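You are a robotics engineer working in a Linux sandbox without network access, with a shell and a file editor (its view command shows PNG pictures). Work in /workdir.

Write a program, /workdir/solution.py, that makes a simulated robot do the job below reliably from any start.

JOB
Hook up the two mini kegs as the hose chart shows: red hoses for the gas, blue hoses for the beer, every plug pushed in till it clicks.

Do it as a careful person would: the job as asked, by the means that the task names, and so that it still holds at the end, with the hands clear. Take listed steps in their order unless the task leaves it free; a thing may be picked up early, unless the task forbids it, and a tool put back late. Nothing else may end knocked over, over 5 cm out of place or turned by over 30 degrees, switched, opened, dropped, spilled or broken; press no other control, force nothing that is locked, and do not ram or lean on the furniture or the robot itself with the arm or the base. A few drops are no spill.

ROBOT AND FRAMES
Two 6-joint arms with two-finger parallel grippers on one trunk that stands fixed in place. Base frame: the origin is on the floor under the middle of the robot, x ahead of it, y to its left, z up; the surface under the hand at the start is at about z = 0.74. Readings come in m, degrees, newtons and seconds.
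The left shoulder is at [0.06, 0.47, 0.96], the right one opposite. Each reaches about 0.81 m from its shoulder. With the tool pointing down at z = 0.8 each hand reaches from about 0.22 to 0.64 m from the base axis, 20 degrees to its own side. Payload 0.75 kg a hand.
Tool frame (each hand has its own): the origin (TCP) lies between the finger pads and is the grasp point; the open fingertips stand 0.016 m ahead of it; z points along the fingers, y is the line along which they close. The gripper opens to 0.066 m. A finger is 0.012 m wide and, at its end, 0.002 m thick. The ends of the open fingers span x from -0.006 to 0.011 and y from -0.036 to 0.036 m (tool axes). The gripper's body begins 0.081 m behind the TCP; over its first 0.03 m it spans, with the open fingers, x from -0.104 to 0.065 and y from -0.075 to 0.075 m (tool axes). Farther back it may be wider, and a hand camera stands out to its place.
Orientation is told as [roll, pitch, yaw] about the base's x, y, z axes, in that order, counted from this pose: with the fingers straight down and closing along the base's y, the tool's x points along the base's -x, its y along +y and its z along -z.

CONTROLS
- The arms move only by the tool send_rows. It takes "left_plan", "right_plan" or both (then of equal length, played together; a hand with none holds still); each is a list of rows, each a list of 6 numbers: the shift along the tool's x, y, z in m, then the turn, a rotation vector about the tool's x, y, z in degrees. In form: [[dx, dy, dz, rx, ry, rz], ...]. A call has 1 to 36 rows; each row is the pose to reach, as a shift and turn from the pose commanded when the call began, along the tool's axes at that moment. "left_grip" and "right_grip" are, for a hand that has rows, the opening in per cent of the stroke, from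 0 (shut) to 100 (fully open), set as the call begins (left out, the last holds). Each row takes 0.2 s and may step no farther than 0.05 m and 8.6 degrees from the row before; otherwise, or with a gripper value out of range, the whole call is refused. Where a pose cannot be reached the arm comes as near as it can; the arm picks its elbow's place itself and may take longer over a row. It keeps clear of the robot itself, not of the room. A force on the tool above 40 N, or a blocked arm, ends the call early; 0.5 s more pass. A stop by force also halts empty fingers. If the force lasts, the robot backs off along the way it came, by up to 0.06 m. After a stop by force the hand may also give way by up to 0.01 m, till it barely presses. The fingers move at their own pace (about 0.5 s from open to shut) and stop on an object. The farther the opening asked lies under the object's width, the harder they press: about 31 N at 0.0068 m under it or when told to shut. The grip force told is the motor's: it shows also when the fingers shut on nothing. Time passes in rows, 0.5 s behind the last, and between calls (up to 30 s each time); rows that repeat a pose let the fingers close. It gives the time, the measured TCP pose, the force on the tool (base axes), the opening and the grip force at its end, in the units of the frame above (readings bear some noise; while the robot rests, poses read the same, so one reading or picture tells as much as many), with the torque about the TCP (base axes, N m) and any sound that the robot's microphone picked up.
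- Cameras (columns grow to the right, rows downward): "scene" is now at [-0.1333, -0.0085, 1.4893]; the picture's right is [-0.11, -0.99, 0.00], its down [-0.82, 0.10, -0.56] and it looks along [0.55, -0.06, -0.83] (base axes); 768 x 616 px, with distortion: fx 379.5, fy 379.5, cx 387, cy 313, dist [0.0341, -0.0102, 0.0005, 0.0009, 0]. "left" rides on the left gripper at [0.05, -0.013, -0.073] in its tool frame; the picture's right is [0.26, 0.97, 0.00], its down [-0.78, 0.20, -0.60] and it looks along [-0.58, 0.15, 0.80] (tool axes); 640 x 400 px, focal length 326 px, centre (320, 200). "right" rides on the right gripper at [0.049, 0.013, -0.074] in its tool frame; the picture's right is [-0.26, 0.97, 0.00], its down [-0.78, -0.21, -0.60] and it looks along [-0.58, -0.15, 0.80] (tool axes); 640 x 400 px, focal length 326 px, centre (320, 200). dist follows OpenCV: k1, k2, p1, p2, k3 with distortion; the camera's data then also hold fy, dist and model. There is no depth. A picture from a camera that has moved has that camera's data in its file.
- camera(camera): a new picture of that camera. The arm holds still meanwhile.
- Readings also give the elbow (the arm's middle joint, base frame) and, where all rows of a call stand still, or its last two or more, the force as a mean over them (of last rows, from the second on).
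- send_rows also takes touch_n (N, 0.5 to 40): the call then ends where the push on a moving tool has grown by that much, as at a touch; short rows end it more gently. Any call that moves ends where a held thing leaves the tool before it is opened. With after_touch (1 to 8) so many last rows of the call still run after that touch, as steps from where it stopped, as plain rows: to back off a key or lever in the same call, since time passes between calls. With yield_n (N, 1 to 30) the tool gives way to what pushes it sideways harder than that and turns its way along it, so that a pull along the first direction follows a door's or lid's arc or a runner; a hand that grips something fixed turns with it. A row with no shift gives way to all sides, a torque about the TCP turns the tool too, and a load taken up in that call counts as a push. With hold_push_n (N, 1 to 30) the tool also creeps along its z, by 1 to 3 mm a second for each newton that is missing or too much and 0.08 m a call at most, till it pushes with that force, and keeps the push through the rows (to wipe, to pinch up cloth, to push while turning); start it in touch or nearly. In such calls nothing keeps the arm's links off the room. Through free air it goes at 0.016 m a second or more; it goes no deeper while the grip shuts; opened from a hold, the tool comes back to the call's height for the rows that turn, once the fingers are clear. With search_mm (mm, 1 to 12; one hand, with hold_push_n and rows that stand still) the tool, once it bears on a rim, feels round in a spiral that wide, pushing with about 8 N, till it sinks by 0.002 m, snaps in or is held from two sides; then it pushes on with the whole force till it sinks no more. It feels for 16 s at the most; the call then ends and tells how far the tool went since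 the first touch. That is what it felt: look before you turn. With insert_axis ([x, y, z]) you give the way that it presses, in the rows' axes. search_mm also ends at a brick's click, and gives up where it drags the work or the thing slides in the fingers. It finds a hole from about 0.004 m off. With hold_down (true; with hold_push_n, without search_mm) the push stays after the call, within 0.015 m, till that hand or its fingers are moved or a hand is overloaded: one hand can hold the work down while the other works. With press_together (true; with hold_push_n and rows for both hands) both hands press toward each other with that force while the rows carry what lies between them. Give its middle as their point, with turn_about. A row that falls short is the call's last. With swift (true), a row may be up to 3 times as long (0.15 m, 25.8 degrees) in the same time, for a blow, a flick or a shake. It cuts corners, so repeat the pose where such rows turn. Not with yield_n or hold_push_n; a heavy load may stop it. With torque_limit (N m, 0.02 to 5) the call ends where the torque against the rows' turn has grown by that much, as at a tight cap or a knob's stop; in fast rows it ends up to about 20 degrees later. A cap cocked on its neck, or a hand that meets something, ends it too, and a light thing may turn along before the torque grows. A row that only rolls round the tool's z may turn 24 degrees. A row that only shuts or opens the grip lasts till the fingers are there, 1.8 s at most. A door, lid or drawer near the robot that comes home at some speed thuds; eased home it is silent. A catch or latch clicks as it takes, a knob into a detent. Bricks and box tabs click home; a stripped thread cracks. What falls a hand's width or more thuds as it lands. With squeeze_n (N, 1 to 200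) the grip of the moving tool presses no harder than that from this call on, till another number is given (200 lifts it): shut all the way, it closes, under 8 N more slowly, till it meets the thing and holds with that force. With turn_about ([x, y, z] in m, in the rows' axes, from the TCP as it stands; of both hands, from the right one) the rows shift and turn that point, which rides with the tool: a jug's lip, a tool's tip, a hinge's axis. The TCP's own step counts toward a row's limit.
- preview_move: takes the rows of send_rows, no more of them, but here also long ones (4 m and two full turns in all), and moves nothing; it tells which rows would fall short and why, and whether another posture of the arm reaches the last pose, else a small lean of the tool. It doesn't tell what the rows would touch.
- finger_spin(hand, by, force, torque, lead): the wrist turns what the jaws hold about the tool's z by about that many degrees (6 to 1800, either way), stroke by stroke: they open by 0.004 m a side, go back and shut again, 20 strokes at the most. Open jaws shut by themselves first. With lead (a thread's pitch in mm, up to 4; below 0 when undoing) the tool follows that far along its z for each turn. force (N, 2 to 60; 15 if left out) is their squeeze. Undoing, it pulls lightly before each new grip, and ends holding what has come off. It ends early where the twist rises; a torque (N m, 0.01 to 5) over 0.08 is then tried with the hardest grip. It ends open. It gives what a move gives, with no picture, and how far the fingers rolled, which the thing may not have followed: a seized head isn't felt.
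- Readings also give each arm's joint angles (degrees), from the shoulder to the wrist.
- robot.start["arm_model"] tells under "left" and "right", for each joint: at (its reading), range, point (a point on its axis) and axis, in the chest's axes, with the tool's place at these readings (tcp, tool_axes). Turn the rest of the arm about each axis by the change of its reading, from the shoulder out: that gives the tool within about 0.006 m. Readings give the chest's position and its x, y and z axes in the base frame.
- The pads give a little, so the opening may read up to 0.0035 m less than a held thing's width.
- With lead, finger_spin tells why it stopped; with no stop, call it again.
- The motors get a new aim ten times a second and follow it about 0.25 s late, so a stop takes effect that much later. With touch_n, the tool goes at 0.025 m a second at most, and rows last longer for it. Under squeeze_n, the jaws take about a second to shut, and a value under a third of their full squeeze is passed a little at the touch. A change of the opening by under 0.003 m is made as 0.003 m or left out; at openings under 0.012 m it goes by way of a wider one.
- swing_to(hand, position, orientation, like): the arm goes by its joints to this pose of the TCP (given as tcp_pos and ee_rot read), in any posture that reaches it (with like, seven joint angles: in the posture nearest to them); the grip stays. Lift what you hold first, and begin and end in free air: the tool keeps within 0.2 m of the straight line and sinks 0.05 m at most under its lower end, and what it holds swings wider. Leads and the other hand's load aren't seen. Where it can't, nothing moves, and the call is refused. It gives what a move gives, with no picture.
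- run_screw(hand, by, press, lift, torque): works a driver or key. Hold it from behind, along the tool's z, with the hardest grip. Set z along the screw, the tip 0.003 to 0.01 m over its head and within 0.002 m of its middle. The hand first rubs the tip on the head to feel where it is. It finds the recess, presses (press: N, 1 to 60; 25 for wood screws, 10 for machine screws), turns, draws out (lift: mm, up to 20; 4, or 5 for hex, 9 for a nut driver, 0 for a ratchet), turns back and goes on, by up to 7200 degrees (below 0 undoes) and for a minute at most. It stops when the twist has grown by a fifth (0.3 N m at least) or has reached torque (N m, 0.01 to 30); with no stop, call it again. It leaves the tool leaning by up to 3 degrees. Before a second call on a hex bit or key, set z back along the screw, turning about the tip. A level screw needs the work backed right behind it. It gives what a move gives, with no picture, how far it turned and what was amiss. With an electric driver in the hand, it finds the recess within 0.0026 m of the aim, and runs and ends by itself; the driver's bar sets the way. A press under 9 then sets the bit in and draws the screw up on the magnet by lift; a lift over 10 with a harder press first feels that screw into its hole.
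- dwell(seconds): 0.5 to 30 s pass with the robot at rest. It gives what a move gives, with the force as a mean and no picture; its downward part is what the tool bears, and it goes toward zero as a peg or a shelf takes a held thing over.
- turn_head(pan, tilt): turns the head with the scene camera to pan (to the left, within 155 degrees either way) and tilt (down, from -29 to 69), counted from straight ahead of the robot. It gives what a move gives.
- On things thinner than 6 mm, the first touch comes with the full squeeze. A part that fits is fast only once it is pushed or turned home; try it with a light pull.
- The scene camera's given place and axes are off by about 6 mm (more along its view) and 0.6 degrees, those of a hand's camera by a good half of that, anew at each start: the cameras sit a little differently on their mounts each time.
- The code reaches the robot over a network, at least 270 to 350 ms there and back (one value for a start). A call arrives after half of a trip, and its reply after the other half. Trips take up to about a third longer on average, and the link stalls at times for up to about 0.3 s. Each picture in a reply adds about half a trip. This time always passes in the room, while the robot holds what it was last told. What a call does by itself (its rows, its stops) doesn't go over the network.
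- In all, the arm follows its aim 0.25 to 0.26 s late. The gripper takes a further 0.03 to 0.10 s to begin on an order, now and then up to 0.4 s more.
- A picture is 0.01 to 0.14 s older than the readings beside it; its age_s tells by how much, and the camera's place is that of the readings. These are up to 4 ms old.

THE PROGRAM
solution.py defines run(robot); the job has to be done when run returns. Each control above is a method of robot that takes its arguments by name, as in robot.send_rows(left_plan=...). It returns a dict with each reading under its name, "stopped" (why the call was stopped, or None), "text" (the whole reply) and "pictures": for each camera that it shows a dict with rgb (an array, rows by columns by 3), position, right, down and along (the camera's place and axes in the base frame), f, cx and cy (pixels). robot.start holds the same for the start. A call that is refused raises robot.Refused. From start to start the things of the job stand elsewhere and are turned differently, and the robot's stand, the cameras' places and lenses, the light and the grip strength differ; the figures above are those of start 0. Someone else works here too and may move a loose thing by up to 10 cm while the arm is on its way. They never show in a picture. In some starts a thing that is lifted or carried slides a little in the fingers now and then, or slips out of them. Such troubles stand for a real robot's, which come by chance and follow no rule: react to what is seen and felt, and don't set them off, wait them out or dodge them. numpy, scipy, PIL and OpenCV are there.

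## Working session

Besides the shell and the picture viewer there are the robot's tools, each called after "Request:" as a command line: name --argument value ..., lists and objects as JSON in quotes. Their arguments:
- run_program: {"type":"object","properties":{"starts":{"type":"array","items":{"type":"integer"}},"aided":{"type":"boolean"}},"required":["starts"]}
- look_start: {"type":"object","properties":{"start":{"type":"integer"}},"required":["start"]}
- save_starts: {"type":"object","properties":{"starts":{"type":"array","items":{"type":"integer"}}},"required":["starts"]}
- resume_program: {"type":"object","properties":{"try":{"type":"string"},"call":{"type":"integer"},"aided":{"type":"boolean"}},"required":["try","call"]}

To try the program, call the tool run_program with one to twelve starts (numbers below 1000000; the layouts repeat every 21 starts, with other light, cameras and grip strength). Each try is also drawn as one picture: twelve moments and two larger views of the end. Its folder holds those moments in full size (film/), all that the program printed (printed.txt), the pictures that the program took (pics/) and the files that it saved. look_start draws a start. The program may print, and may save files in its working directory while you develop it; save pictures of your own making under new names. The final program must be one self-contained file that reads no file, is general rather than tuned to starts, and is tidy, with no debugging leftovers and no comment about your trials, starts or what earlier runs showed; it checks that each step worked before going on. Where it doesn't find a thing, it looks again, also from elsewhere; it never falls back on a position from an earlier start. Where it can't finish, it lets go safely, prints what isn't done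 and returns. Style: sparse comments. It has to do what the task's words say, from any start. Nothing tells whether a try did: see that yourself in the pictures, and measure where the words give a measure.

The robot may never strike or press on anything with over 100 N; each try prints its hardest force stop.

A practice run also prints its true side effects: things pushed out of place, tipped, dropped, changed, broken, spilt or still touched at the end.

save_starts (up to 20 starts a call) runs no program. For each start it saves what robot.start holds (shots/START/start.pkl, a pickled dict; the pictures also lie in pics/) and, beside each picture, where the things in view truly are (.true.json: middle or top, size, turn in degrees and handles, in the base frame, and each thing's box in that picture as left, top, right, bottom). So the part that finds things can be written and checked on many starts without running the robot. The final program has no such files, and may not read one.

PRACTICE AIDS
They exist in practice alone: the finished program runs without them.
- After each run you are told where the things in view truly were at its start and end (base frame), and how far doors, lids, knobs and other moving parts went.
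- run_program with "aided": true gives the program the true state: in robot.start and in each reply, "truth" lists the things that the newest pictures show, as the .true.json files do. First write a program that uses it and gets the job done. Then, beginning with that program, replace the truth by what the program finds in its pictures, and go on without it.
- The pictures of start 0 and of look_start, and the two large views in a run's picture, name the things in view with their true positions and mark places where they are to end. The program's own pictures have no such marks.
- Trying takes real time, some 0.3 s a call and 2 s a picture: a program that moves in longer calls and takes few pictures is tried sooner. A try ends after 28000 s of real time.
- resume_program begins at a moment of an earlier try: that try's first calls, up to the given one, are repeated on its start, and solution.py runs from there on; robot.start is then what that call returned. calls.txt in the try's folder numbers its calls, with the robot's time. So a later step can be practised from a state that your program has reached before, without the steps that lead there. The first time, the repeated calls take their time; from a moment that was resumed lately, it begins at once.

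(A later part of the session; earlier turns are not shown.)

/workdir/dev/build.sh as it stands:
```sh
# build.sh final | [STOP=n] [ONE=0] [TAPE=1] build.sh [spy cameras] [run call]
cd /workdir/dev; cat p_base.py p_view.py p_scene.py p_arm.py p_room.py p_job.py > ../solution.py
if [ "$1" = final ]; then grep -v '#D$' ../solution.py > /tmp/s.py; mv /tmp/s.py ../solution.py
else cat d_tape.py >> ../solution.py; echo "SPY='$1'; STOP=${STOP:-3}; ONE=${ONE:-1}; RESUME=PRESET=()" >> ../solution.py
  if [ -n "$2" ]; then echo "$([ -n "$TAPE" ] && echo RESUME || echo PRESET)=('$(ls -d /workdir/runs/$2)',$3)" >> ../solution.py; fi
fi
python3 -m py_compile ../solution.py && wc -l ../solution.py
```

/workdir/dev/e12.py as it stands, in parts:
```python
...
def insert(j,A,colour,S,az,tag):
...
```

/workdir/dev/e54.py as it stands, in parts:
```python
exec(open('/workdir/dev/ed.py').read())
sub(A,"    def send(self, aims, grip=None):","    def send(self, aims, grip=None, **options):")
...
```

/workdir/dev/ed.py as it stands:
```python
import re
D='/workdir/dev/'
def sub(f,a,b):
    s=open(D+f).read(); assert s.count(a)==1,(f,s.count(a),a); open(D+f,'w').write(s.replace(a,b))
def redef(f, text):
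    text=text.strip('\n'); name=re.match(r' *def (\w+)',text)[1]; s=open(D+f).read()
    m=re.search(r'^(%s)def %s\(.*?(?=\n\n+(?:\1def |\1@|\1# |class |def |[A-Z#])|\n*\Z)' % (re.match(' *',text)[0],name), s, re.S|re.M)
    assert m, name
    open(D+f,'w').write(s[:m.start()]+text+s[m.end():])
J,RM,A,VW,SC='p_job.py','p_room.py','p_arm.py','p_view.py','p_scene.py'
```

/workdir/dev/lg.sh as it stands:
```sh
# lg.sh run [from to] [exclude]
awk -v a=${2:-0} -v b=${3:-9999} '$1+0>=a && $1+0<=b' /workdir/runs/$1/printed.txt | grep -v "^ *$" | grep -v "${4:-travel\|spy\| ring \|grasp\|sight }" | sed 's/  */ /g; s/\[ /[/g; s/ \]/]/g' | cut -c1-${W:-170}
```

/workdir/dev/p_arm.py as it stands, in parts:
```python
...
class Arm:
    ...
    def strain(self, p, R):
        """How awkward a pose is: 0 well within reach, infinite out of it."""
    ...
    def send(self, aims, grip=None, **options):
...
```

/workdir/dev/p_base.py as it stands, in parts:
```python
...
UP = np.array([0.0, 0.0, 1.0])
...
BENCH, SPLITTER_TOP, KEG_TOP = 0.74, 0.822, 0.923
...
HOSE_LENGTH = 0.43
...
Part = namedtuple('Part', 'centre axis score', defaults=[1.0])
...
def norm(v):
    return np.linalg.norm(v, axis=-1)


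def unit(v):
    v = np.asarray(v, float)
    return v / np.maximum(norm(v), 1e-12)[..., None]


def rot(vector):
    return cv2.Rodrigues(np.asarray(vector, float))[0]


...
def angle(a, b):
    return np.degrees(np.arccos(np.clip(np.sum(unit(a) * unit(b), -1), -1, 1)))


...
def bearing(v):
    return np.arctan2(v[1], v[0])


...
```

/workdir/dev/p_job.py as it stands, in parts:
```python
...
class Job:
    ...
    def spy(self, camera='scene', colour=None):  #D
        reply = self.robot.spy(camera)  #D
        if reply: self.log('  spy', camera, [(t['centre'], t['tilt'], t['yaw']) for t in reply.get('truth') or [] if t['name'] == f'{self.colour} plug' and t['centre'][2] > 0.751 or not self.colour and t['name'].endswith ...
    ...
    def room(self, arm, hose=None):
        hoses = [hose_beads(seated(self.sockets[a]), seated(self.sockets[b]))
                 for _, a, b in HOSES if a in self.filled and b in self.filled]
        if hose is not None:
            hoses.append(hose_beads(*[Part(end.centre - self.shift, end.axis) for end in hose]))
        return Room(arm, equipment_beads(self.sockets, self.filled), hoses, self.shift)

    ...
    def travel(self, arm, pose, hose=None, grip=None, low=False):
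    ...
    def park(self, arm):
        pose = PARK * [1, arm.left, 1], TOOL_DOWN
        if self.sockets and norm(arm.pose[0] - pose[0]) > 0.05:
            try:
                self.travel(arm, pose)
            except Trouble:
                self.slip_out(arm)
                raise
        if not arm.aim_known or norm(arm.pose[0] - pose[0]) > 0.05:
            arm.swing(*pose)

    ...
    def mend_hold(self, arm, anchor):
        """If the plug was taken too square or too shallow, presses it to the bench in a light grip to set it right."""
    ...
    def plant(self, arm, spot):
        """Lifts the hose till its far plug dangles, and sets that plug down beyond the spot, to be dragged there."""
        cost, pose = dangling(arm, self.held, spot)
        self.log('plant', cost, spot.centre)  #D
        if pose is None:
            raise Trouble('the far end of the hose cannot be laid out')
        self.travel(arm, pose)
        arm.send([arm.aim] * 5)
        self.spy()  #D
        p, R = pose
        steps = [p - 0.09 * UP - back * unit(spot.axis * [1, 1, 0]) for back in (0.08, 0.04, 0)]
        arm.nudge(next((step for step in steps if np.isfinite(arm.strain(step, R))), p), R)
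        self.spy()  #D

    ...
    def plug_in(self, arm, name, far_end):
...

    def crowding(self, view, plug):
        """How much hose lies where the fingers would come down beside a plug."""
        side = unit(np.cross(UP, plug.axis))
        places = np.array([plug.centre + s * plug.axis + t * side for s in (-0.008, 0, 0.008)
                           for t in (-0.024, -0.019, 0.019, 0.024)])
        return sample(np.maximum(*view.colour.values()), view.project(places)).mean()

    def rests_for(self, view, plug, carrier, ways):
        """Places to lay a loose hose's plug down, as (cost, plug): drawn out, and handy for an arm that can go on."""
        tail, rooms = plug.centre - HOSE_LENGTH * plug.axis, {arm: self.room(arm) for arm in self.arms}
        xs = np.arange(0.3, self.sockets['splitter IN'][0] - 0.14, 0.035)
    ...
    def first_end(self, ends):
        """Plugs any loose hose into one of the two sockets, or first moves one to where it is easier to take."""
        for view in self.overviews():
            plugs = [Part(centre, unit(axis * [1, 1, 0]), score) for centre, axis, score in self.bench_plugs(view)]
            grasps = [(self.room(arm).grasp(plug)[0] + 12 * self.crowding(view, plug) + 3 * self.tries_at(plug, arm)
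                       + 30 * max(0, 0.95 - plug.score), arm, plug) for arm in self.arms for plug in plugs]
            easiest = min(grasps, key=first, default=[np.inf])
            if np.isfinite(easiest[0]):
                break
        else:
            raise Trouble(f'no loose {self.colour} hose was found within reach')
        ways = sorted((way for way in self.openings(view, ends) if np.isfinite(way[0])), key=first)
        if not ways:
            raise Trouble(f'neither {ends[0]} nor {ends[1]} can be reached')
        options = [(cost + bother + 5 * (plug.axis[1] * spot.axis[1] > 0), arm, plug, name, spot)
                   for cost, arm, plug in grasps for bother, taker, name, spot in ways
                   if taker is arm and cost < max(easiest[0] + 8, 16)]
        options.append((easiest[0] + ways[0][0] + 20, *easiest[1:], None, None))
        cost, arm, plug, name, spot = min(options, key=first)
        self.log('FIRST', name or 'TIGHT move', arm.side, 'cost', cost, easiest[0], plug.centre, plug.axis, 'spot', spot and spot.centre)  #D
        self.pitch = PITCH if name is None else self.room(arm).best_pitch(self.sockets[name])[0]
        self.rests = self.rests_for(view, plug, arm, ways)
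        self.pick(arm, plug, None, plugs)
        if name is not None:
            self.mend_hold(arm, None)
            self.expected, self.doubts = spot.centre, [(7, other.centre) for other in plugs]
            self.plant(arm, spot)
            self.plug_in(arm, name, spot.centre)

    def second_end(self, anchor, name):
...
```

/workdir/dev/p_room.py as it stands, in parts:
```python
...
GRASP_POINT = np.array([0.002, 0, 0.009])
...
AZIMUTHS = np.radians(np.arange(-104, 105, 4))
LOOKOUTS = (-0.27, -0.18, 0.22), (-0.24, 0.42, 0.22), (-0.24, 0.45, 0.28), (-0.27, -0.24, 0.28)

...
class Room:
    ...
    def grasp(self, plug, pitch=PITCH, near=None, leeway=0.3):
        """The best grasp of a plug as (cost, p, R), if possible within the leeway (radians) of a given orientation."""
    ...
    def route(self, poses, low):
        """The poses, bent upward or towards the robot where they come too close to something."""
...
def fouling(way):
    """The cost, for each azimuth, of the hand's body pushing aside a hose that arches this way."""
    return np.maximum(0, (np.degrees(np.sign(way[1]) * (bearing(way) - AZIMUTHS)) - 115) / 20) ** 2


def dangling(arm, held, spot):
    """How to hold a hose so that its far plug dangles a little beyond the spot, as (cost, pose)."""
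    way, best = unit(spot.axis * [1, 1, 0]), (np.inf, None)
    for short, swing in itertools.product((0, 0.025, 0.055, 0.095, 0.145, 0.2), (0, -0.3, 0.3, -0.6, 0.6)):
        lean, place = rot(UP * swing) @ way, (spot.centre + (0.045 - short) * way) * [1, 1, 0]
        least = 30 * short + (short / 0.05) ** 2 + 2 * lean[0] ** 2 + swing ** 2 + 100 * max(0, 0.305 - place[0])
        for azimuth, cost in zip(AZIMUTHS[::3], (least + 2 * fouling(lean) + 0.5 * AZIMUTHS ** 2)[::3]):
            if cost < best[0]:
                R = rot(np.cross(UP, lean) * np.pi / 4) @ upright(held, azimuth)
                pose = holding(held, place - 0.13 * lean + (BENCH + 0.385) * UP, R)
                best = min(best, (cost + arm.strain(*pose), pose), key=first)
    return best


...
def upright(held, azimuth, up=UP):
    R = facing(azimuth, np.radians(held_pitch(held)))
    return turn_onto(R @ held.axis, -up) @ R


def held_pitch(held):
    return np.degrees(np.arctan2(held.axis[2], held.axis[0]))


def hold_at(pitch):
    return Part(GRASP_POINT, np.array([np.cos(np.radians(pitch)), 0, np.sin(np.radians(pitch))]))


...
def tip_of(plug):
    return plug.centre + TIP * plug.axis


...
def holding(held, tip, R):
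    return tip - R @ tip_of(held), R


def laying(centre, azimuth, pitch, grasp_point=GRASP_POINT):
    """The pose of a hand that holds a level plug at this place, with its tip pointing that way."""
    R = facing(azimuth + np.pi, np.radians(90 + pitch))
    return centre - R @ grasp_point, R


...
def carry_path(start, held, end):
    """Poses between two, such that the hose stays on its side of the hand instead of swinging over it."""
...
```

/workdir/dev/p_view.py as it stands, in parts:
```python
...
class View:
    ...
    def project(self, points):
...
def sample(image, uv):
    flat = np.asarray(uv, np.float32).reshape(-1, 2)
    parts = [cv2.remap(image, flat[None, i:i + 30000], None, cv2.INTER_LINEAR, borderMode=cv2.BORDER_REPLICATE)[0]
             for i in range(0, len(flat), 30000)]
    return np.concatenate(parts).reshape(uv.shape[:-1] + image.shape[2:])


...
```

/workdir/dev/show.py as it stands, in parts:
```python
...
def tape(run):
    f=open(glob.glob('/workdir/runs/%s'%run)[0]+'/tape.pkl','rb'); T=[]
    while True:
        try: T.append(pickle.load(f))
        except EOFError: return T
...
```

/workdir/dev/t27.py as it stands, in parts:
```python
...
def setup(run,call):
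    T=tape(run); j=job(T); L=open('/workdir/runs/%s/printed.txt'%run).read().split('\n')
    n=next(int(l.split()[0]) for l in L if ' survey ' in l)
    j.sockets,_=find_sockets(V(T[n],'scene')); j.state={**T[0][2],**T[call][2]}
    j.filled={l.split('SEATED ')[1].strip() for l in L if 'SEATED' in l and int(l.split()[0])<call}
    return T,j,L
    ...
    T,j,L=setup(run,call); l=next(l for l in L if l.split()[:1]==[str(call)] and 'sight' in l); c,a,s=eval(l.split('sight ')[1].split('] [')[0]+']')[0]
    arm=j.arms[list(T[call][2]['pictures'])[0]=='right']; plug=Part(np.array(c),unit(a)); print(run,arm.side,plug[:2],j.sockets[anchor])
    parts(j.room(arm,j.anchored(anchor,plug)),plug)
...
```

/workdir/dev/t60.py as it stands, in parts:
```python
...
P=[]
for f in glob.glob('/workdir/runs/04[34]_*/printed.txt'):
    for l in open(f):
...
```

```bash
cd /workdir/dev; mkdir -p bak44; cp p_*.py bak44/; python3 - <<'E'
exec(open('/workdir/dev/ed.py').read())
sub(RM,'''def dangling(arm, held, spot):''','''def hoisted(arm, held, plug):
    """How to hold up the hose that lies behind a plug so that it hangs well clear of the bench, as (cost, pose)."""
    lean, best = -unit(plug.axis * [1, 1, 0]), (np.inf, None)
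    for clear, (tilt, drop), along in itertools.product((0.18, 0.14, 0.1, 0.06), HANGS, (0.04, 0.12, 0.2)):
        tip = np.array([0.37 - 0.1 * lean[0], (plug.centre + along * lean)[1], BENCH + drop + clear])
        least = ((0.18 - clear) / 0.04) ** 2 + abs(tilt - np.pi / 2) + 8 * along
        for azimuth, cost in zip(AZIMUTHS[::3], (least + 2 * fouling(lean) + 0.5 * AZIMUTHS ** 2)[::3]):
            if cost < best[0]:
                pose = holding(held, tip, rot(np.cross(UP, lean) * tilt) @ upright(held, azimuth))
                best = min(best, (cost + arm.strain(*pose), pose), key=first)
    return best


def dangling(arm, held, spot):''')
sub(RM,'''LOOKOUTS = (''','''HANGS = (1.05, 0.395), (1.57, 0.44), (2.1, 0.48)  # A hose's angle from upright, and how far below the tip it ends.
LOOKOUTS = (''')
E
cat t23.py | head -12; cat > t61.py <<'E'
from t27 import *
import glob
from multiprocessing import Pool
def one(run):
    out=[]
    L=open('/workdir/runs/%s/printed.txt'%run).read().split('\n')
    T,j,_=setup(run,11)
    for l in L:
        if ' FIRST ' in l and 'TIGHT' not in l:
            v=[np.array(x.split(),float) for x in re.findall(r'\[([^\]]*)\]',l)]
            j.filled={x.split('SEATED ')[1].strip() for x in L if 'SEATED' in x and int(x.split()[0])<int(l.split()[0])}
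            arm=j.arms['right' in l]; plug=Part(v[0],unit(v[1])); name=re.search('FIRST (.*?) (left|right)',l).group(1)
            spot=Part(v[2],unit((v[2]-j.sockets[name])*[1,1,0])); room=j.room(arm)
            c,p,R=room.grasp(plug)
            if p is None: continue
            held=Part(GRASP_POINT,unit(plug.axis@R*[1,0,1]))
            if held_pitch(held)<30: held=hold_at(39); p,R=laying(plug.centre,bearing(plug.axis),39)
            a=(p+0.06*UP,R); ch,h=hoisted(arm,held,plug); cd,d=dangling(arm,held,spot)
            if h is None or d is None: out.append((run,l[:90],ch,cd,np.inf,np.inf,0,0)); continue
            c0=room.route(carry_path(a,held,d),False)[0]
            c1=room.route(carry_path(a,held,h),False)[0]; c2=room.route(carry_path(h,held,d),False)[0]
            tilt=np.radians(angle(-h[1]@held.axis,UP))
            out.append((run,l[:80],ch,c0,c1,c2,(h[0]+h[1]@tip_of(held))[2]-BENCH-np.interp(tilt,*np.transpose(HANGS)),tilt))
    return out
if __name__=='__main__':
    with Pool(4) as p: R=sum(p.map(one,[os.path.basename(d) for d in sorted(glob.glob('/workdir/runs/04[134]_*'))]),[])
    A=np.array([r[2:] for r in R]); print(len(A)); print(np.percentile(np.minimum(A,99),[0,10,50,90,97,100],axis=0))
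    for r in R:
        if max(r[2]/2,*r[4:6])>3: print(r[0],r[1],np.round(r[2:],2))
E
sed -i '1a import os' t61.py; sh build.sh scene >/dev/null; time python3 t61.py
```

```text
exec(open('lib.py').read()); exec(''.join(open(f).read() for f in ('p_arm.py','p_room.py','p_job.py')))
from t20 import tape,V
def job(T):
    class Rb: n=0
    r=Rb(); r.start=T[0][2]; return Job(r)
if __name__=='__main__':
  for run,n in (('030_start3',72),('030_start4',94)):
    T=tape(run); j=job(T); a=j.arms[1]
    j.state=T[n-2][2]; p0,R0=a.pose_for(a.q+a.slack(a.q)[0])
    print(run,T[n][2]['right_joint angles'],T[n][2]['right_tcp_pos'],T[n][2]['right_wrist_force'])
    for i,r in enumerate(T[n][1]['right_plan']):
        p,R=p0+R0@r[:3],R0@rot(np.radians(r[3:]))
188
[[ 0.323  0.     0.     0.     0.     0.   ]
 [ 0.323  0.     0.     0.     0.14   1.57 ]
 [ 0.431  0.032  0.049  0.027  0.18   1.57 ]
 [ 2.641  0.333  1.289 99.     0.18   2.1  ]
 [ 7.347 99.    99.    99.     0.18   2.1  ]
 [99.    99.    99.    99.     0.18   2.1  ]]
041_start1 202  389 FIRST pale keg GAS left cost 7.084 -0.0  [0.328 0.248 0.75 ] [-0.1736   [0.97 0.01  inf  inf 0.18 2.1 ]
041_start12 423  806 FIRST regulator OUT left cost 12.982 9.592  [0.43  0.112 0.75 ] [0. 1.  [3.84 0.31 1.27  inf 0.14 2.1 ]
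041_start12 442  840 FIRST regulator OUT left cost 14.39 11.0  [0.428 0.12  0.75 ] [0. 1. 0. [3.35 0.01 0.35  inf 0.14 2.1 ]
041_start2 186  356 FIRST tap STOUT right cost 16.903 13.468  [ 0.488 -0.058  0.75 ] [ 0.17 [8.2   inf  inf 0.26 0.14 2.1 ]
041_start2 209  401 FIRST tap STOUT right cost 12.014 8.579  [ 0.426 -0.072  0.75 ] [-0. -1 [9.65  inf  inf 0.19 0.1  2.1 ]
041_start2 232  445 FIRST tap STOUT right cost 15.279 11.845  [ 0.416 -0.084  0.75 ] [-0. - [7.26 0.38  inf 0.22 0.14 2.1 ]
041_start2 583 1130 FIRST regulator OUT left cost 13.372 9.563  [ 0.358 -0.068  0.75 ] [-0.5    0.866 [inf 0.4 inf inf 0.  0. ]
041_start2 606 1177 FIRST regulator OUT left cost 13.207 8.402  [0.398 0.062 0.75 ] [0. 1.  [11.96   inf   inf  2.05  0.1   2.1 ]
041_start34 464  934 FIRST regulator OUT left cost 23.895 19.948  [0.498 0.332 0.75 ] [-0.86 [7.48 0.97  inf 3.18 0.18 2.1 ]
041_start34 489  985 FIRST regulator OUT left cost 12.932 8.984  [0.406 0.36  0.75 ] [-0.766 [3.55 0.21  inf 1.42 0.18 2.1 ]
041_start37 270  538 FIRST stout keg GAS right cost 5.944 -0.0  [ 0.286 -0.264  0.75 ] [-0.1 [0.91 0.01  inf 0.71 0.18 2.1 ]
043_start22 216  434 FIRST pale keg GAS left cost 8.301 -0.0  [0.332 0.234 0.75 ] [-0.1736   [1.   0.03  inf  inf 0.18 2.1 ]
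043_start23 176  345 FIRST stout keg BEER right cost 20.003 14.643  [ 0.496 -0.052  0.75 ] [ [4.82  inf  inf 1.66 0.14 2.1 ]
043_start23 593 1165 FIRST regulator OUT left cost 12.627 8.853  [ 0.35  -0.036  0.75 ] [0. 1. 0.] spo [inf 0.4 inf inf 0.  0. ]
043_start29 270  530 FIRST stout keg GAS right cost 9.015 1.299  [ 0.264 -0.15   0.75 ] [-0. [2.36 0.04  inf 2.14 0.14 2.1 ]
043_start36 244  492 FIRST pale keg GAS left cost 7.815 0.081  [0.318 0.184 0.75 ] [-0.1736  [1.86 0.1   inf  inf 0.18 2.1 ]
043_start39 187  373 FIRST pale keg GAS left cost 8.466 -0.0  [0.316 0.182 0.75 ] [0.1736 0. [0.89 0.   0.    inf 0.18 2.1 ]
043_start40 196  401 FIRST pale keg GAS left cost 8.31 0.105  [0.33  0.172 0.75 ] [0. 1. 0.] [1.37 0.11 0.16  inf 0.18 2.1 ]
043_start51  11   10 FIRST pale keg BEER left cost 11.889 -0.0  [0.292 0.272 0.75 ] [-0.342  [1.09 0.06  inf 0.53 0.18 2.1 ]
043_start59 415  895 FIRST regulator OUT left cost 96.246 87.655  [0.546 0.212 0.75 ] [-0.34 [0.32  inf 0.9   inf 0.18 1.57]
043_start59 419  895 FIRST regulator OUT left cost 99.202 90.611  [0.546 0.212 0.75 ] [-0.34 [0.32  inf 0.9   inf 0.18 1.57]
043_start59 421  895 FIRST regulator OUT left cost 102.387 93.796  [0.546 0.212 0.75 ] [-0.3 [0.32  inf 0.9   inf 0.18 1.57]
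043_start59 423  895 FIRST regulator OUT left cost 105.311 96.72  [0.546 0.212 0.75 ] [-0.34 [0.32  inf 0.9   inf 0.18 1.57]
044_start22 225  443 FIRST pale keg GAS left cost 8.301 -0.0 [0.332 0.234 0.75 ] [-0.1736  0 [1.   0.03  inf  inf 0.18 2.1 ]
044_start22 323  651 FIRST stout keg GAS right cost 21.123 7.294 [0.24  0.164 0.75 ] [0. 1.  [0.96  inf 0.02  inf 0.18 1.57]
044_start23 380  737 FIRST stout keg GAS right cost 6.354 -0.0 [ 0.39  -0.156  0.75 ] [-0.17 [2.57 0.03 1.04  inf 0.18 2.1 ]
044_start28 289  572 FIRST stout keg GAS right cost 14.06 4.191 [ 0.436 -0.094  0.75 ] [-0.  [5.82  inf  inf  inf 0.14 2.1 ]
044_start35 199  416 FIRST tap STOUT right cost 10.863 0.0 [0.296 0.172 0.75 ] [0. 1. 0.] sp [1.    inf 0.06  inf 0.18 1.57]
044_start36 179  353 FIRST pale keg GAS left cost 7.73 0.007 [0.358 0.202 0.75 ] [0. 1. 0.]  [1.01 0.09 0.    inf 0.18 2.1 ]
044_start40 187  377 FIRST pale keg GAS left cost 8.419 0.0 [0.33  0.172 0.75 ] [0. 1. 0.] s [1.37 0.11 0.16  inf 0.18 2.1 ]
real	0m21.177s
user	0m35.326s
sys	0m5.127s
```

```bash
cd /workdir/dev; python3 - <<'E'
exec(open('/workdir/dev/ed.py').read())
s=open(RM).read() if RM.startswith('/') else open(D+RM).read()
a=s.index('def hoisted('); b=s.index('def dangling(')
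new='''def hoisting(arm, held, start, end):
    """A pose between two in which a loose hose, drawn along its own length, hangs well clear of the bench."""
    lean, options = -unit(start[1] @ held.axis * [1, 1, 0]), []
    for clear, (tilt, drop), along in itertools.product((0.18, 0.14, 0.1, 0.06), HANGS, (-0.16, -0.06, 0.04, 0.14)):
        tip = np.array([0.37 - 0.1 * lean[0], (start[0] + along * lean)[1], BENCH + drop + clear])
        least = ((0.18 - clear) / 0.04) ** 2 + abs(tilt - np.pi / 2) + 4 * norm((tip - end[0])[:2])
        for azimuth, cost in zip(AZIMUTHS[::4], (least + 2 * fouling(lean) + 0.5 * AZIMUTHS ** 2)[::4]):
            pose = holding(held, tip, rot(np.cross(UP, lean) * tilt) @ upright(held, azimuth))
            options.append((cost + arm.strain(*pose), pose))
    for cost, pose in sorted(options, key=first)[:80]:
        if cost < 15 and all(arm.strain(*step) < 9
                             for step in carry_path(start, held, pose) + carry_path(pose, held, end)):
            return pose
    return None


'''
sub(RM,s[a:b],new)
E
python3 - <<'E'
s=open('/workdir/dev/t61.py').read()
a=s.index("            a=(p+0.06"); b=s.index("    return out")
s=s[:a]+'''            a=(p+0.06*UP,R); cd,d=dangling(arm,held,spot)
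            if d is None: continue
            import time; t0=time.time(); h=hoisting(arm,held,a,d); dt=time.time()-t0
            c0=room.route(carry_path(a,held,d),False)[0]
            if h is None: out.append((run,l[:80],dt,c0,np.inf,np.inf,0,0)); continue
            c1=room.route(carry_path(a,held,h),False)[0]; c2=room.route(carry_path(h,held,d),False)[0]
            tilt=np.radians(angle(-h[1]@held.axis,UP))
            out.append((run,l[:80],dt,c0,c1,c2,(h[0]+h[1]@tip_of(held))[2]-BENCH-np.interp(tilt,*np.transpose(HANGS)),tilt))
'''+s[b:]
s=s.replace("if max(r[2]/2,*r[4:6])>3:","if max(r[4:6])>3 or r[6]<0.11:")
open('/workdir/dev/t61.py','w').write(s)
E
time python3 t61.py
```

```text
188
[[ 0.099  0.     0.     0.     0.     0.   ]
 [ 0.207  0.     0.     0.     0.     0.   ]
 [ 0.249  0.032  0.019  0.003  0.18   1.57 ]
 [ 1.11   0.333 99.    99.     0.18   1.57 ]
 [ 1.974 99.    99.    99.     0.18   1.57 ]
 [ 2.158 99.    99.    99.     0.18   1.57 ]]
041_start1 202  389 FIRST pale keg GAS left cost 7.084 -0.0  [0.328 0.248 0.75 ] [-0.1736   [2.05 0.01  inf  inf 0.   0.  ]
041_start12 423  806 FIRST regulator OUT left cost 12.982 9.592  [0.43  0.112 0.75 ] [0. 1.  [1.05 0.31  inf  inf 0.   0.  ]
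041_start2 186  356 FIRST tap STOUT right cost 16.903 13.468  [ 0.488 -0.058  0.75 ] [ 0.17 [1.16  inf  inf  inf 0.   0.  ]
041_start2 209  401 FIRST tap STOUT right cost 12.014 8.579  [ 0.426 -0.072  0.75 ] [-0. -1 [0.99  inf  inf  inf 0.   0.  ]
041_start2 232  445 FIRST tap STOUT right cost 15.279 11.845  [ 0.416 -0.084  0.75 ] [-0. - [1.11 0.38  inf  inf 0.   0.  ]
041_start2 255  489 FIRST tap STOUT right cost 15.325 11.89  [ 0.418 -0.098  0.75 ] [-0. -1 [1.16 0.27  inf  inf 0.   0.  ]
041_start2 583 1130 FIRST regulator OUT left cost 13.372 9.563  [ 0.358 -0.068  0.75 ] [-0. [0.16  inf  inf  inf 0.   0.  ]
041_start2 606 1177 FIRST regulator OUT left cost 13.207 8.402  [0.398 0.062 0.75 ] [0. 1.  [0.78  inf  inf  inf 0.   0.  ]
041_start34 464  934 FIRST regulator OUT left cost 23.895 19.948  [0.498 0.332 0.75 ] [-0.86 [0.3  0.97  inf  inf 0.   0.  ]
041_start34 489  985 FIRST regulator OUT left cost 12.932 8.984  [0.406 0.36  0.75 ] [-0.766 [0.57 0.21 0.42 0.02 0.06 1.05]
043_start22 216  434 FIRST pale keg GAS left cost 8.301 -0.0  [0.332 0.234 0.75 ] [-0.1736   [2.1  0.03  inf  inf 0.   0.  ]
043_start23 176  345 FIRST stout keg BEER right cost 20.003 14.643  [ 0.496 -0.052  0.75 ] [ [1.13  inf  inf  inf 0.   0.  ]
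043_start23 593 1165 FIRST regulator OUT left cost 12.627 8.853  [ 0.35  -0.036  0.75 ] [0.  [0.43  inf  inf  inf 0.   0.  ]
043_start28 384  767 FIRST regulator OUT left cost 12.689 8.984  [0.474 0.14  0.75 ] [0. 1.  [1.16 0.31  inf  inf 0.   0.  ]
043_start33 395  791 FIRST regulator OUT left cost 12.68 8.984  [0.434 0.114 0.75 ] [0. 1. 0 [1.12 0.31  inf  inf 0.   0.  ]
043_start36 244  492 FIRST pale keg GAS left cost 7.815 0.081  [0.318 0.184 0.75 ] [-0.1736  [1.7 0.1 inf inf 0.  0. ]
043_start39 187  373 FIRST pale keg GAS left cost 8.466 -0.0  [0.316 0.182 0.75 ] [0.1736 0. [1.97 0.    inf  inf 0.   0.  ]
043_start40 196  401 FIRST pale keg GAS left cost 8.31 0.105  [0.33  0.172 0.75 ] [0. 1. 0.] [2.16 0.11  inf  inf 0.   0.  ]
043_start59 415  895 FIRST regulator OUT left cost 96.246 87.655  [0.546 0.212 0.75 ] [-0.34 [2.01  inf  inf  inf 0.   0.  ]
043_start59 419  895 FIRST regulator OUT left cost 99.202 90.611  [0.546 0.212 0.75 ] [-0.34 [2.09  inf  inf  inf 0.   0.  ]
043_start59 421  895 FIRST regulator OUT left cost 102.387 93.796  [0.546 0.212 0.75 ] [-0.3 [1.98  inf  inf  inf 0.   0.  ]
043_start59 423  895 FIRST regulator OUT left cost 105.311 96.72  [0.546 0.212 0.75 ] [-0.34 [1.73  inf  inf  inf 0.   0.  ]
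044_start22 225  443 FIRST pale keg GAS left cost 8.301 -0.0 [0.332 0.234 0.75 ] [-0.1736  0 [1.58 0.03  inf  inf 0.   0.  ]
044_start22 323  651 FIRST stout keg GAS right cost 21.123 7.294 [0.24  0.164 0.75 ] [0. 1.  [1.82  inf  inf  inf 0.   0.  ]
044_start28 289  572 FIRST stout keg GAS right cost 14.06 4.191 [ 0.436 -0.094  0.75 ] [-0.  [1.17  inf  inf  inf 0.   0.  ]
044_start28 386  769 FIRST regulator OUT left cost 12.689 8.984 [0.474 0.14  0.75 ] [0. 1. 0 [1.03 0.31  inf  inf 0.   0.  ]
044_start33 418  811 FIRST regulator OUT left cost 12.68 8.258 [0.434 0.114 0.75 ] [0. 1. 0. [1.11 0.31  inf  inf 0.   0.  ]
044_start35 199  416 FIRST tap STOUT right cost 10.863 0.0 [0.296 0.172 0.75 ] [0. 1. 0.] sp [1.81  inf  inf  inf 0.   0.  ]
044_start36 179  353 FIRST pale keg GAS left cost 7.73 0.007 [0.358 0.202 0.75 ] [0. 1. 0.]  [0.97 0.09  inf  inf 0.   0.  ]
044_start40 187  377 FIRST pale keg GAS left cost 8.419 0.0 [0.33  0.172 0.75 ] [0. 1. 0.] s [1.85 0.11  inf  inf 0.   0.  ]
real	0m36.665s
user	1m7.551s
sys	0m3.693s
```

```bash
cd /workdir/dev; python3 - <<'E'
exec(open('/workdir/dev/ed.py').read())
s=open(RM).read() if RM.startswith('/') else open(D+RM).read()
a=s.index('def hoisting('); b=s.index('def dangling(')
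new='''def hoisting(arm, held, start, end):
    """A pose between two in which a loose hose, drawn along its own length, hangs well clear of the bench."""
    tail, options = -unit(start[1] @ held.axis * [1, 1, 0]), []
    turns = [R for _, R in carry_path(start, held, end)]
    for clear, share, along in itertools.product((0.17, 0.14, 0.11, 0.08), (0.4, 0.6, 0.8, 1), np.arange(-3, 4) * 0.06):
        R = turns[int(share * (len(turns) - 1))]
        hose = -R @ held.axis
        tip = np.array([0.37 - 0.1 * hose[0], (start[0] + along * tail)[1], BENCH + 0.45 - 0.1 * hose[2] + clear])
        pose = holding(held, tip, R)
        options.append((((0.17 - clear) / 0.035) ** 2 + share + 4 * norm(tip - end[0]) + arm.strain(*pose), pose))
    for cost, pose in sorted(options, key=first):
        if cost < 15 and all(arm.strain(*step) < 12
                             for step in carry_path(start, held, pose) + carry_path(pose, held, end)):
            return pose
    return None


'''
sub(RM,s[a:b],new)
sub(RM,'''HANGS = (1.05, 0.395), (1.57, 0.44), (2.1, 0.48)  # A hose's angle from upright, and how far below the tip it ends.
''','')
E
sed -i 's/np.interp(tilt,\*np.transpose(HANGS))/(0.45-0.1*np.cos(tilt))/' t61.py
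time python3 t61.py | cut -c1-150
```

```text
188
[[ 0.005  0.     0.     0.     0.     0.   ]
 [ 0.016  0.     0.     0.     0.14   0.785]
 [ 0.03   0.032  0.006  0.     0.17   0.936]
 [ 0.039  0.333  0.409  0.302  0.17   0.997]
 [ 0.243 99.    99.    99.     0.17   1.091]
 [ 0.346 99.    99.    99.     0.17   1.107]]
041_start2 186  356 FIRST tap STOUT right cost 16.903 13.468  [ 0.488 -0.058  0.75 ] [ 0.17 [0.22  inf  inf  inf 0.   0.  ]
041_start2 209  401 FIRST tap STOUT right cost 12.014 8.579  [ 0.426 -0.072  0.75 ] [-0. -1 [0.25  inf  inf  inf 0.   0.  ]
041_start2 232  445 FIRST tap STOUT right cost 15.279 11.845  [ 0.416 -0.084  0.75 ] [-0. - [0.26 0.38  inf  inf 0.   0.  ]
041_start2 255  489 FIRST tap STOUT right cost 15.325 11.89  [ 0.418 -0.098  0.75 ] [-0. -1 [0.34 0.27  inf  inf 0.   0.  ]
041_start2 583 1130 FIRST regulator OUT left cost 13.372 9.563  [ 0.358 -0.068  0.75 ] [-0. [0.01  inf  inf  inf 0.   0.  ]
041_start2 606 1177 FIRST regulator OUT left cost 13.207 8.402  [0.398 0.062 0.75 ] [0. 1.  [0.17  inf  inf  inf 0.   0.  ]
041_start38 236  476 FIRST pale keg GAS left cost 3.667 0.499  [ 0.272 -0.19   0.75 ] [-0. - [0.02 0.08 0.25 0.02 0.11 0.79]
043_start23 176  345 FIRST stout keg BEER right cost 20.003 14.643  [ 0.496 -0.052  0.75 ] [ [0.2 inf inf inf 0.  0. ]
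043_start23 593 1165 FIRST regulator OUT left cost 12.627 8.853  [ 0.35  -0.036  0.75 ] [0.  [0.03  inf  inf  inf 0.   0.  ]
043_start28 384  767 FIRST regulator OUT left cost 12.689 8.984  [0.474 0.14  0.75 ] [0. 1.  [0.35 0.31  inf  inf 0.   0.  ]
043_start59 415  895 FIRST regulator OUT left cost 96.246 87.655  [0.546 0.212 0.75 ] [-0.34 [0.22  inf  inf  inf 0.   0.  ]
043_start59 419  895 FIRST regulator OUT left cost 99.202 90.611  [0.546 0.212 0.75 ] [-0.34 [0.21  inf  inf  inf 0.   0.  ]
043_start59 421  895 FIRST regulator OUT left cost 102.387 93.796  [0.546 0.212 0.75 ] [-0.3 [0.24  inf  inf  inf 0.   0.  ]
043_start59 423  895 FIRST regulator OUT left cost 105.311 96.72  [0.546 0.212 0.75 ] [-0.34 [0.27  inf  inf  inf 0.   0.  ]
044_start22 323  651 FIRST stout keg GAS right cost 21.123 7.294 [0.24  0.164 0.75 ] [0. 1.  [0.01  inf  inf  inf 0.   0.  ]
044_start28 289  572 FIRST stout keg GAS right cost 14.06 4.191 [ 0.436 -0.094  0.75 ] [-0.  [0.2 inf inf inf 0.  0. ]
044_start28 386  769 FIRST regulator OUT left cost 12.689 8.984 [0.474 0.14  0.75 ] [0. 1. 0 [0.27 0.31  inf  inf 0.   0.  ]
044_start35 199  416 FIRST tap STOUT right cost 10.863 0.0 [0.296 0.172 0.75 ] [0. 1. 0.] sp [0.01  inf  inf  inf 0.   0.  ]
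real	0m15.593s
user	0m27.234s
sys	0m3.135s
```

```bash
cd /workdir; W=150 sh dev/lg.sh 043_start31 222 250 'zzz' | grep -v '^Try\|^ File\|^ *[~^s]' | grep -v "grasp\|sight" | head -14; python3 dev/show.py 043_start31 4 0.6 228-244h
```

```text
222 425 slip out -3.469 [0.5755 -0.6463 0.9562] [-0.0258 -0.2575 -0.9659]
224 430 spy scene [([0.564, -0.132, 0.933], 1, -4.0), ([0.598, -0.335, 0.9], 0, -146.0), ([0.555, 0.039, 0.933], 2, -178.0), ([0.598, -0.255, 0.9], 0,
224 430 travel right [0.25 -0.45 1.1] cost 0.017 gap 0.205
226 436 FIRST pale keg GAS left cost 3.266 0.016 [0.358 -0.116 0.75] [-0. -1. 0.] spot [0.391 0.3544 0.753]
226 436 travel left [0.358 -0.0548 0.842] cost 0.0 gap 0.066
237 463 shut 16.7 [0.5269 -0.695 -0.6832]
239 465 held [1.4 -1. 7.8] pitch 43.6 side -0.5 0.657 0.017 [([0.363, -0.127, 0.804], 90)]
239 465 plant 0.26 [0.391 0.3544 0.753]
239 465 travel left [0.3895 0.2898 1.1487] cost 0.163 gap 0.087
242 475 spy scene [([0.36, 0.409, 0.791], 2, 14.0), ([0.394, 0.276, 1.145], 41, -165.0), ([0.433, 0.363, 0.792], 3, -161.0), ([0.42, 0.224, 1.095], 37
244 478 spy scene [([0.373, 0.39, 0.764], 12, 14.0), ([0.435, 0.203, 1.055], 42, -166.0), ([0.452, 0.363, 0.77], 31, -151.0), ([0.461, 0.152, 1.004], 
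244 478 travel left [0.4497 0.1578 1.0112] cost 0.01 gap 0.12
246 482 held [2.7 -1.4 7.4] pitch 44.0 side -0.1 0.765 0.016 [([0.454, 0.146, 1.005], 6)]
246 482 rings [([0.0, 0.007, -0.007], 0.94, 1.87)]
```

View /workdir/v/m.png

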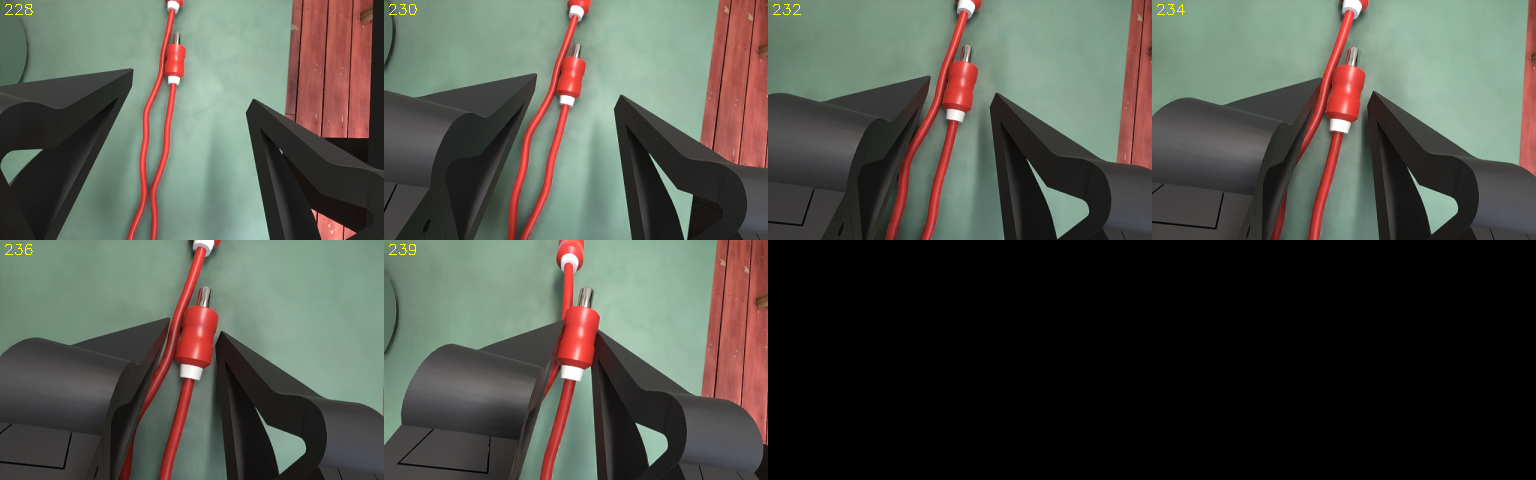

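```bash
cd /workdir; cat > dev/when.py <<'E'
import sys,glob,os,re,numpy as np
sys.path.insert(0,'/workdir/dev')
from show import tape
for d in sorted(glob.glob('/workdir/runs/0[3-9]*_*')):
    txt=open(d+'/printed.txt').read()
    if 'left the tool' not in txt or (sys.argv[1:] and os.path.basename(d)[:3] not in sys.argv[1:]): continue
    try: T=tape(os.path.basename(d))
    except: continue
    out=[]
    for n,t in enumerate(T):
        r=t[2] if isinstance(t[2],dict) else {}
        if 'left the tool' in str(r.get('stopped')):
            s='left' if 'left_plan' in t[1] else 'right'
            k=max(i for i in range(n) if T[i][0]=='send_rows' and T[i][1].get(s+'_grip')==0 and T[i][1].get('squeeze_n')in(None,200))
            out.append('%d: +%d calls %.1fs z %.2f'%(n,n-k,r['clock']-T[k][2]['clock'],r[s+'_tcp_pos'][2]))
    print(os.path.basename(d),'; '.join(out))
E
python3 dev/when.py; grep -B4 -A3 thud runs/043_start40/printed.txt | cut -c1-140
```

```text
030_start3 291: +1 calls 3.0s z 0.81; 312: +3 calls 6.6s z 0.85
031_start3 23: +1 calls 2.5s z 0.81; 42: +1 calls 2.6s z 0.81; 166: +17 calls 34.1s z 0.91
032_start3 485: +1 calls 2.4s z 0.81; 508: +1 calls 2.5s z 0.82
038_start12 66: +6 calls 7.3s z 0.79
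040_start12 271: +1 calls 2.5s z 0.82
041_start12 38: +1 calls 2.4s z 0.80; 435: +1 calls 2.5s z 0.82
041_start2 379: +1 calls 2.4s z 0.80
041_start34 596: +5 calls 8.6s z 0.85
042_start26 116: +1 calls 2.3s z 0.80; 450: +1 calls 2.5s z 0.81
043_start23 638: +1 calls 2.5s z 0.81
043_start35 233: +1 calls 1.8s z 0.79; 434: +1 calls 1.8s z 0.79
043_start40 411: +3 calls 5.2s z 0.88
044_start23 110: +1 calls 2.4s z 0.82; 129: +1 calls 1.9s z 0.79
044_start33 324: +1 calls 2.4s z 0.80
408  824   shut 16.3 [-1.7428 -0.543   0.4192]
410  826   held [ 3.5 -1.1  8.8] pitch 42.6 side -0.4 0.776 0.016 [([0.283, 0.39, 0.807], 91)]
410  826 plant 0.23 [0.356  0.0216 0.753 ]
410  826 travel left [0.3548 0.0855 1.1513] cost 0.091 gap 0.033
411  829 heard send_rows thud
Trying again: the left arm was stopped: stopped in row 5 (left hand): the held thing left the tool; the commanded pose is now the measured o
411  829 TROUBLE the left arm was stopped: stopped in row 5 (left hand): the held thing left the tool; the commanded pose is now the measure
412  829   spy scene [([0.52, 0.103, 0.832], 1, 51.0), ([0.5, -0.172, 0.933], 1, -175.0), ([0.519, 0.155, 0.832], 2, 43.0), ([0.538, -0.002,
```

```bash
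cd /workdir/dev; python3 - <<'E'
exec(open('/workdir/dev/ed.py').read())
s=open(RM).read() if RM.startswith('/') else open(D+RM).read()
a=s.index("    for cost, pose in sorted(options, key=first):\n        if cost < 15 and all("); b=s.index('def dangling(')
sub(RM,s[a:b],'''    options = [(cost + 5 * sum(any(np.isinf(arm.strain(*step)) for step in carry_path(a, held, b))
                               for a, b in ((start, pose), (pose, end))), pose)
               for cost, pose in sorted(options, key=first)[:25]]
    return min([(25, end), *options], key=first)[1]


''')
sub(J,'''        """Lifts the hose till its far plug dangles, and sets that plug down beyond the spot, to be dragged there."""''',
'''        """Hoists the hose out from among the others, and stands its far plug beyond the spot, to be dragged there."""''')
sub(J,'''        self.travel(arm, pose)
        arm.send([arm.aim] * 5)
''','''        self.travel(arm, hoisting(arm, self.held, arm.pose, pose))
        self.spy()  #D
        self.travel(arm, pose)
        arm.send([arm.aim] * 5)
''')
sub(J,'''        if name is not None:
            self.mend_hold(arm, None)
            self.expected, self.doubts = spot.centre, [(7, other.centre) for other in plugs]
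            self.plant(arm, spot)
            self.plug_in(arm, name, spot.centre)
''','''        if name is None:
            rest = self.rests[0][1]
            self.plant(arm, Part(rest.centre - HOSE_LENGTH * rest.axis, -rest.axis))
            return
        self.mend_hold(arm, None)
        self.expected, self.doubts = spot.centre, [(7, other.centre) for other in plugs]
        self.plant(arm, spot)
        self.plug_in(arm, name, spot.centre)
''')
redef(J,'''    def crowding(self, view, plug):
        """How much hose lies where the fingers would come down beside a plug, or runs close past its tip."""
        def hose_at(along, aside):
            places = plug.centre + np.array(list(itertools.product(along, aside))) @ [plug.axis, side]
            return sample(np.maximum(*view.colour.values()), view.project(places))

        side = unit(np.cross(UP, plug.axis))
        return (hose_at((-0.008, 0, 0.008), (-0.024, -0.019, 0.019, 0.024)).mean()
                + 0.35 * hose_at([0.027], np.arange(-5, 6) * 0.003).max())
''')
E
cat > t62.py <<'E'
from t27 import *
import glob,os
ims=[];vals=[]
for d in sorted(glob.glob('/workdir/runs/04[34]_*')):
    run=os.path.basename(d); T,j,L=setup(run,11)
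    for l in L:
        if ' FIRST ' in l:
            n=int(l.split()[0]); v=[np.array(x.split(),float) for x in re.findall(r'\[([^\]]*)\]',l)]
            if T[n][0]!='camera': continue
            view=V(T[n],'scene'); plug=Part(v[0],unit(v[1])); side=unit(np.cross(UP,plug.axis))
            h=sample(np.maximum(*view.colour.values()),view.project(plug.centre+0.027*plug.axis+np.arange(-5,6)[:,None]*0.003*side)).max()
            m=next(i for i in range(n+1,len(T)) if T[i][0]=='camera' and 'scene' not in T[i][2]['pictures'])
            vals.append((h,run,m,list(T[m][2]['pictures'].values())[0]['rgb']))
vals.sort(key=lambda v:-v[0]); print(np.round([v[0] for v in vals],2))
for h,run,m,im in vals[:16]:
    im=cv2.imdecode(im,-1)[:250,150:420,::-1].copy(); im=cv2.resize(im,None,fx=.7,fy=.7); cv2.putText(im,'%s %d %.2f'%(run.replace('start',''),m,h),(3,170),0,0.5,(0,255,255),1); ims.append(im)
cv2.imwrite('/workdir/v/m.png',np.vstack([np.hstack(ims[i:i+8]) for i in (0,8)]))
E
python3 t62.py
```

```text
Traceback (most recent call last):
  File "/workdir/dev/t62.py", line 12, in <module>
    m=next(i for i in range(n+1,len(T)) if T[i][0]=='camera' and 'scene' not in T[i][2]['pictures'])
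StopIteration
```

View /workdir/v/m.png

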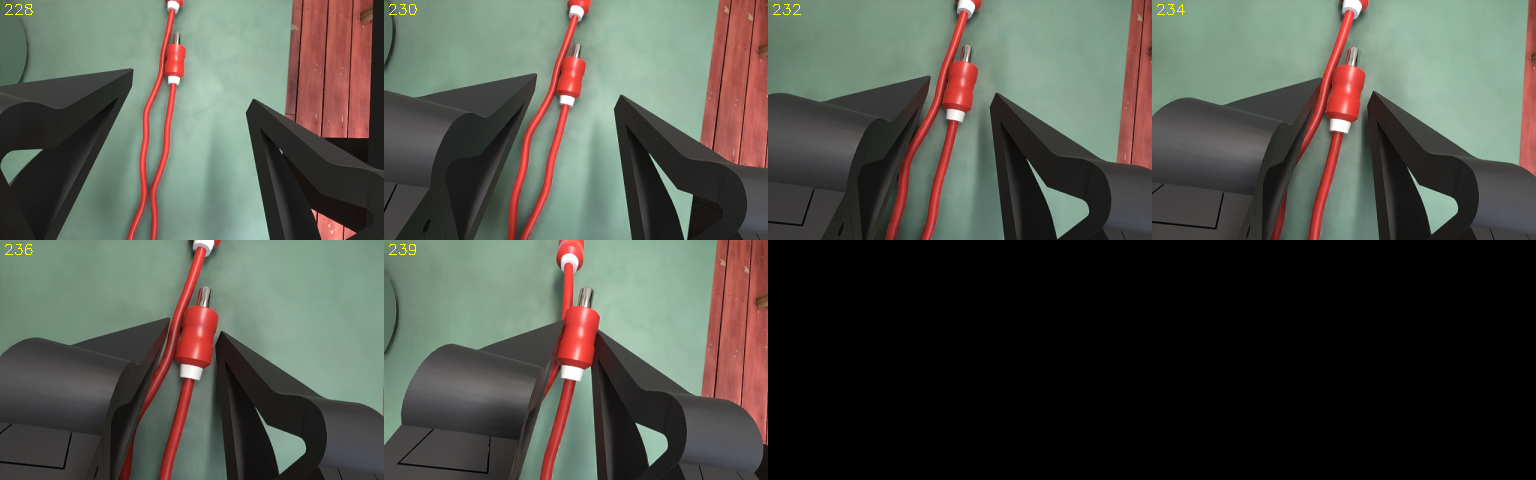

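```bash
cd /workdir/dev; sed -i "s/not in T\[i\]\[2\]\['pictures'\])$/not in T[i][2]['pictures'] or i==len(T)-1)\n            if T[m][0]!='camera': continue/" t62.py; python3 t62.py
```

```text
[1.   0.94 0.85 0.73 0.67 0.65 0.5  0.45 0.29 0.26 0.13 0.11 0.02 0.   0.   0.   0.   0.   0.   0.   0.   0.   0.   0.   0.   0.   0.   0.   0.   0.   0.   0.   0.   0.   0.   0.   0.   0.   0.
 0.   0.   0.   0.   0.   0.   0.   0.   0.   0.   0.   0.   0.   0.   0.   0.   0.   0.   0.   0.   0.   0.   0.   0.   0.   0.   0.   0.   0.   0.   0.   0.   0.   0.   0.   0.   0.   0.   0.
 0.   0.   0.   0.   0.   0.   0.   0.   0.   0.   0.   0.   0.   0.   0.   0.   0.   0.   0.   0.   0.   0.   0.   0.   0.   0.   0.   0.   0.   0.   0.   0.   0.   0.   0.   0.   0.   0.   0.
 0.   0.   0.   0.   0.   0.   0.   0.   0.   0.   0.   0.   0.   0.   0.   0.   0.   0.   0.   0.   0.   0.   0.   0.   0.   0.   0.   0.   0.   0.   0.   0.   0.   0.   0.   0.   0.   0.   0.
 0.   0.   0.   0.   0.  ]
```

View /workdir/v/m.png

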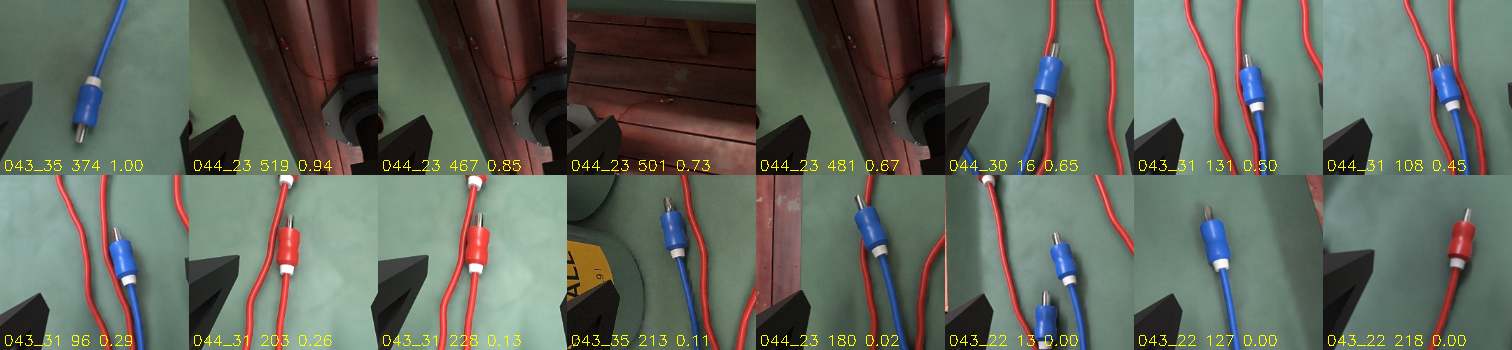

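```bash
cd /workdir/dev; python3 - <<'E'
exec(open('/workdir/dev/ed.py').read())
sub(J,"+ 0.35 * hose_at([0.027], np.arange(-5, 6) * 0.003).max())","+ min(0.35, 2 * hose_at((0.027, 0.031), np.arange(-5, 6) * 0.003).max()))")
E
awk 'length>120 && !/#D$/' p_*.py; STOP=10 sh build.sh scene
```

```text
1848 ../solution.py
```

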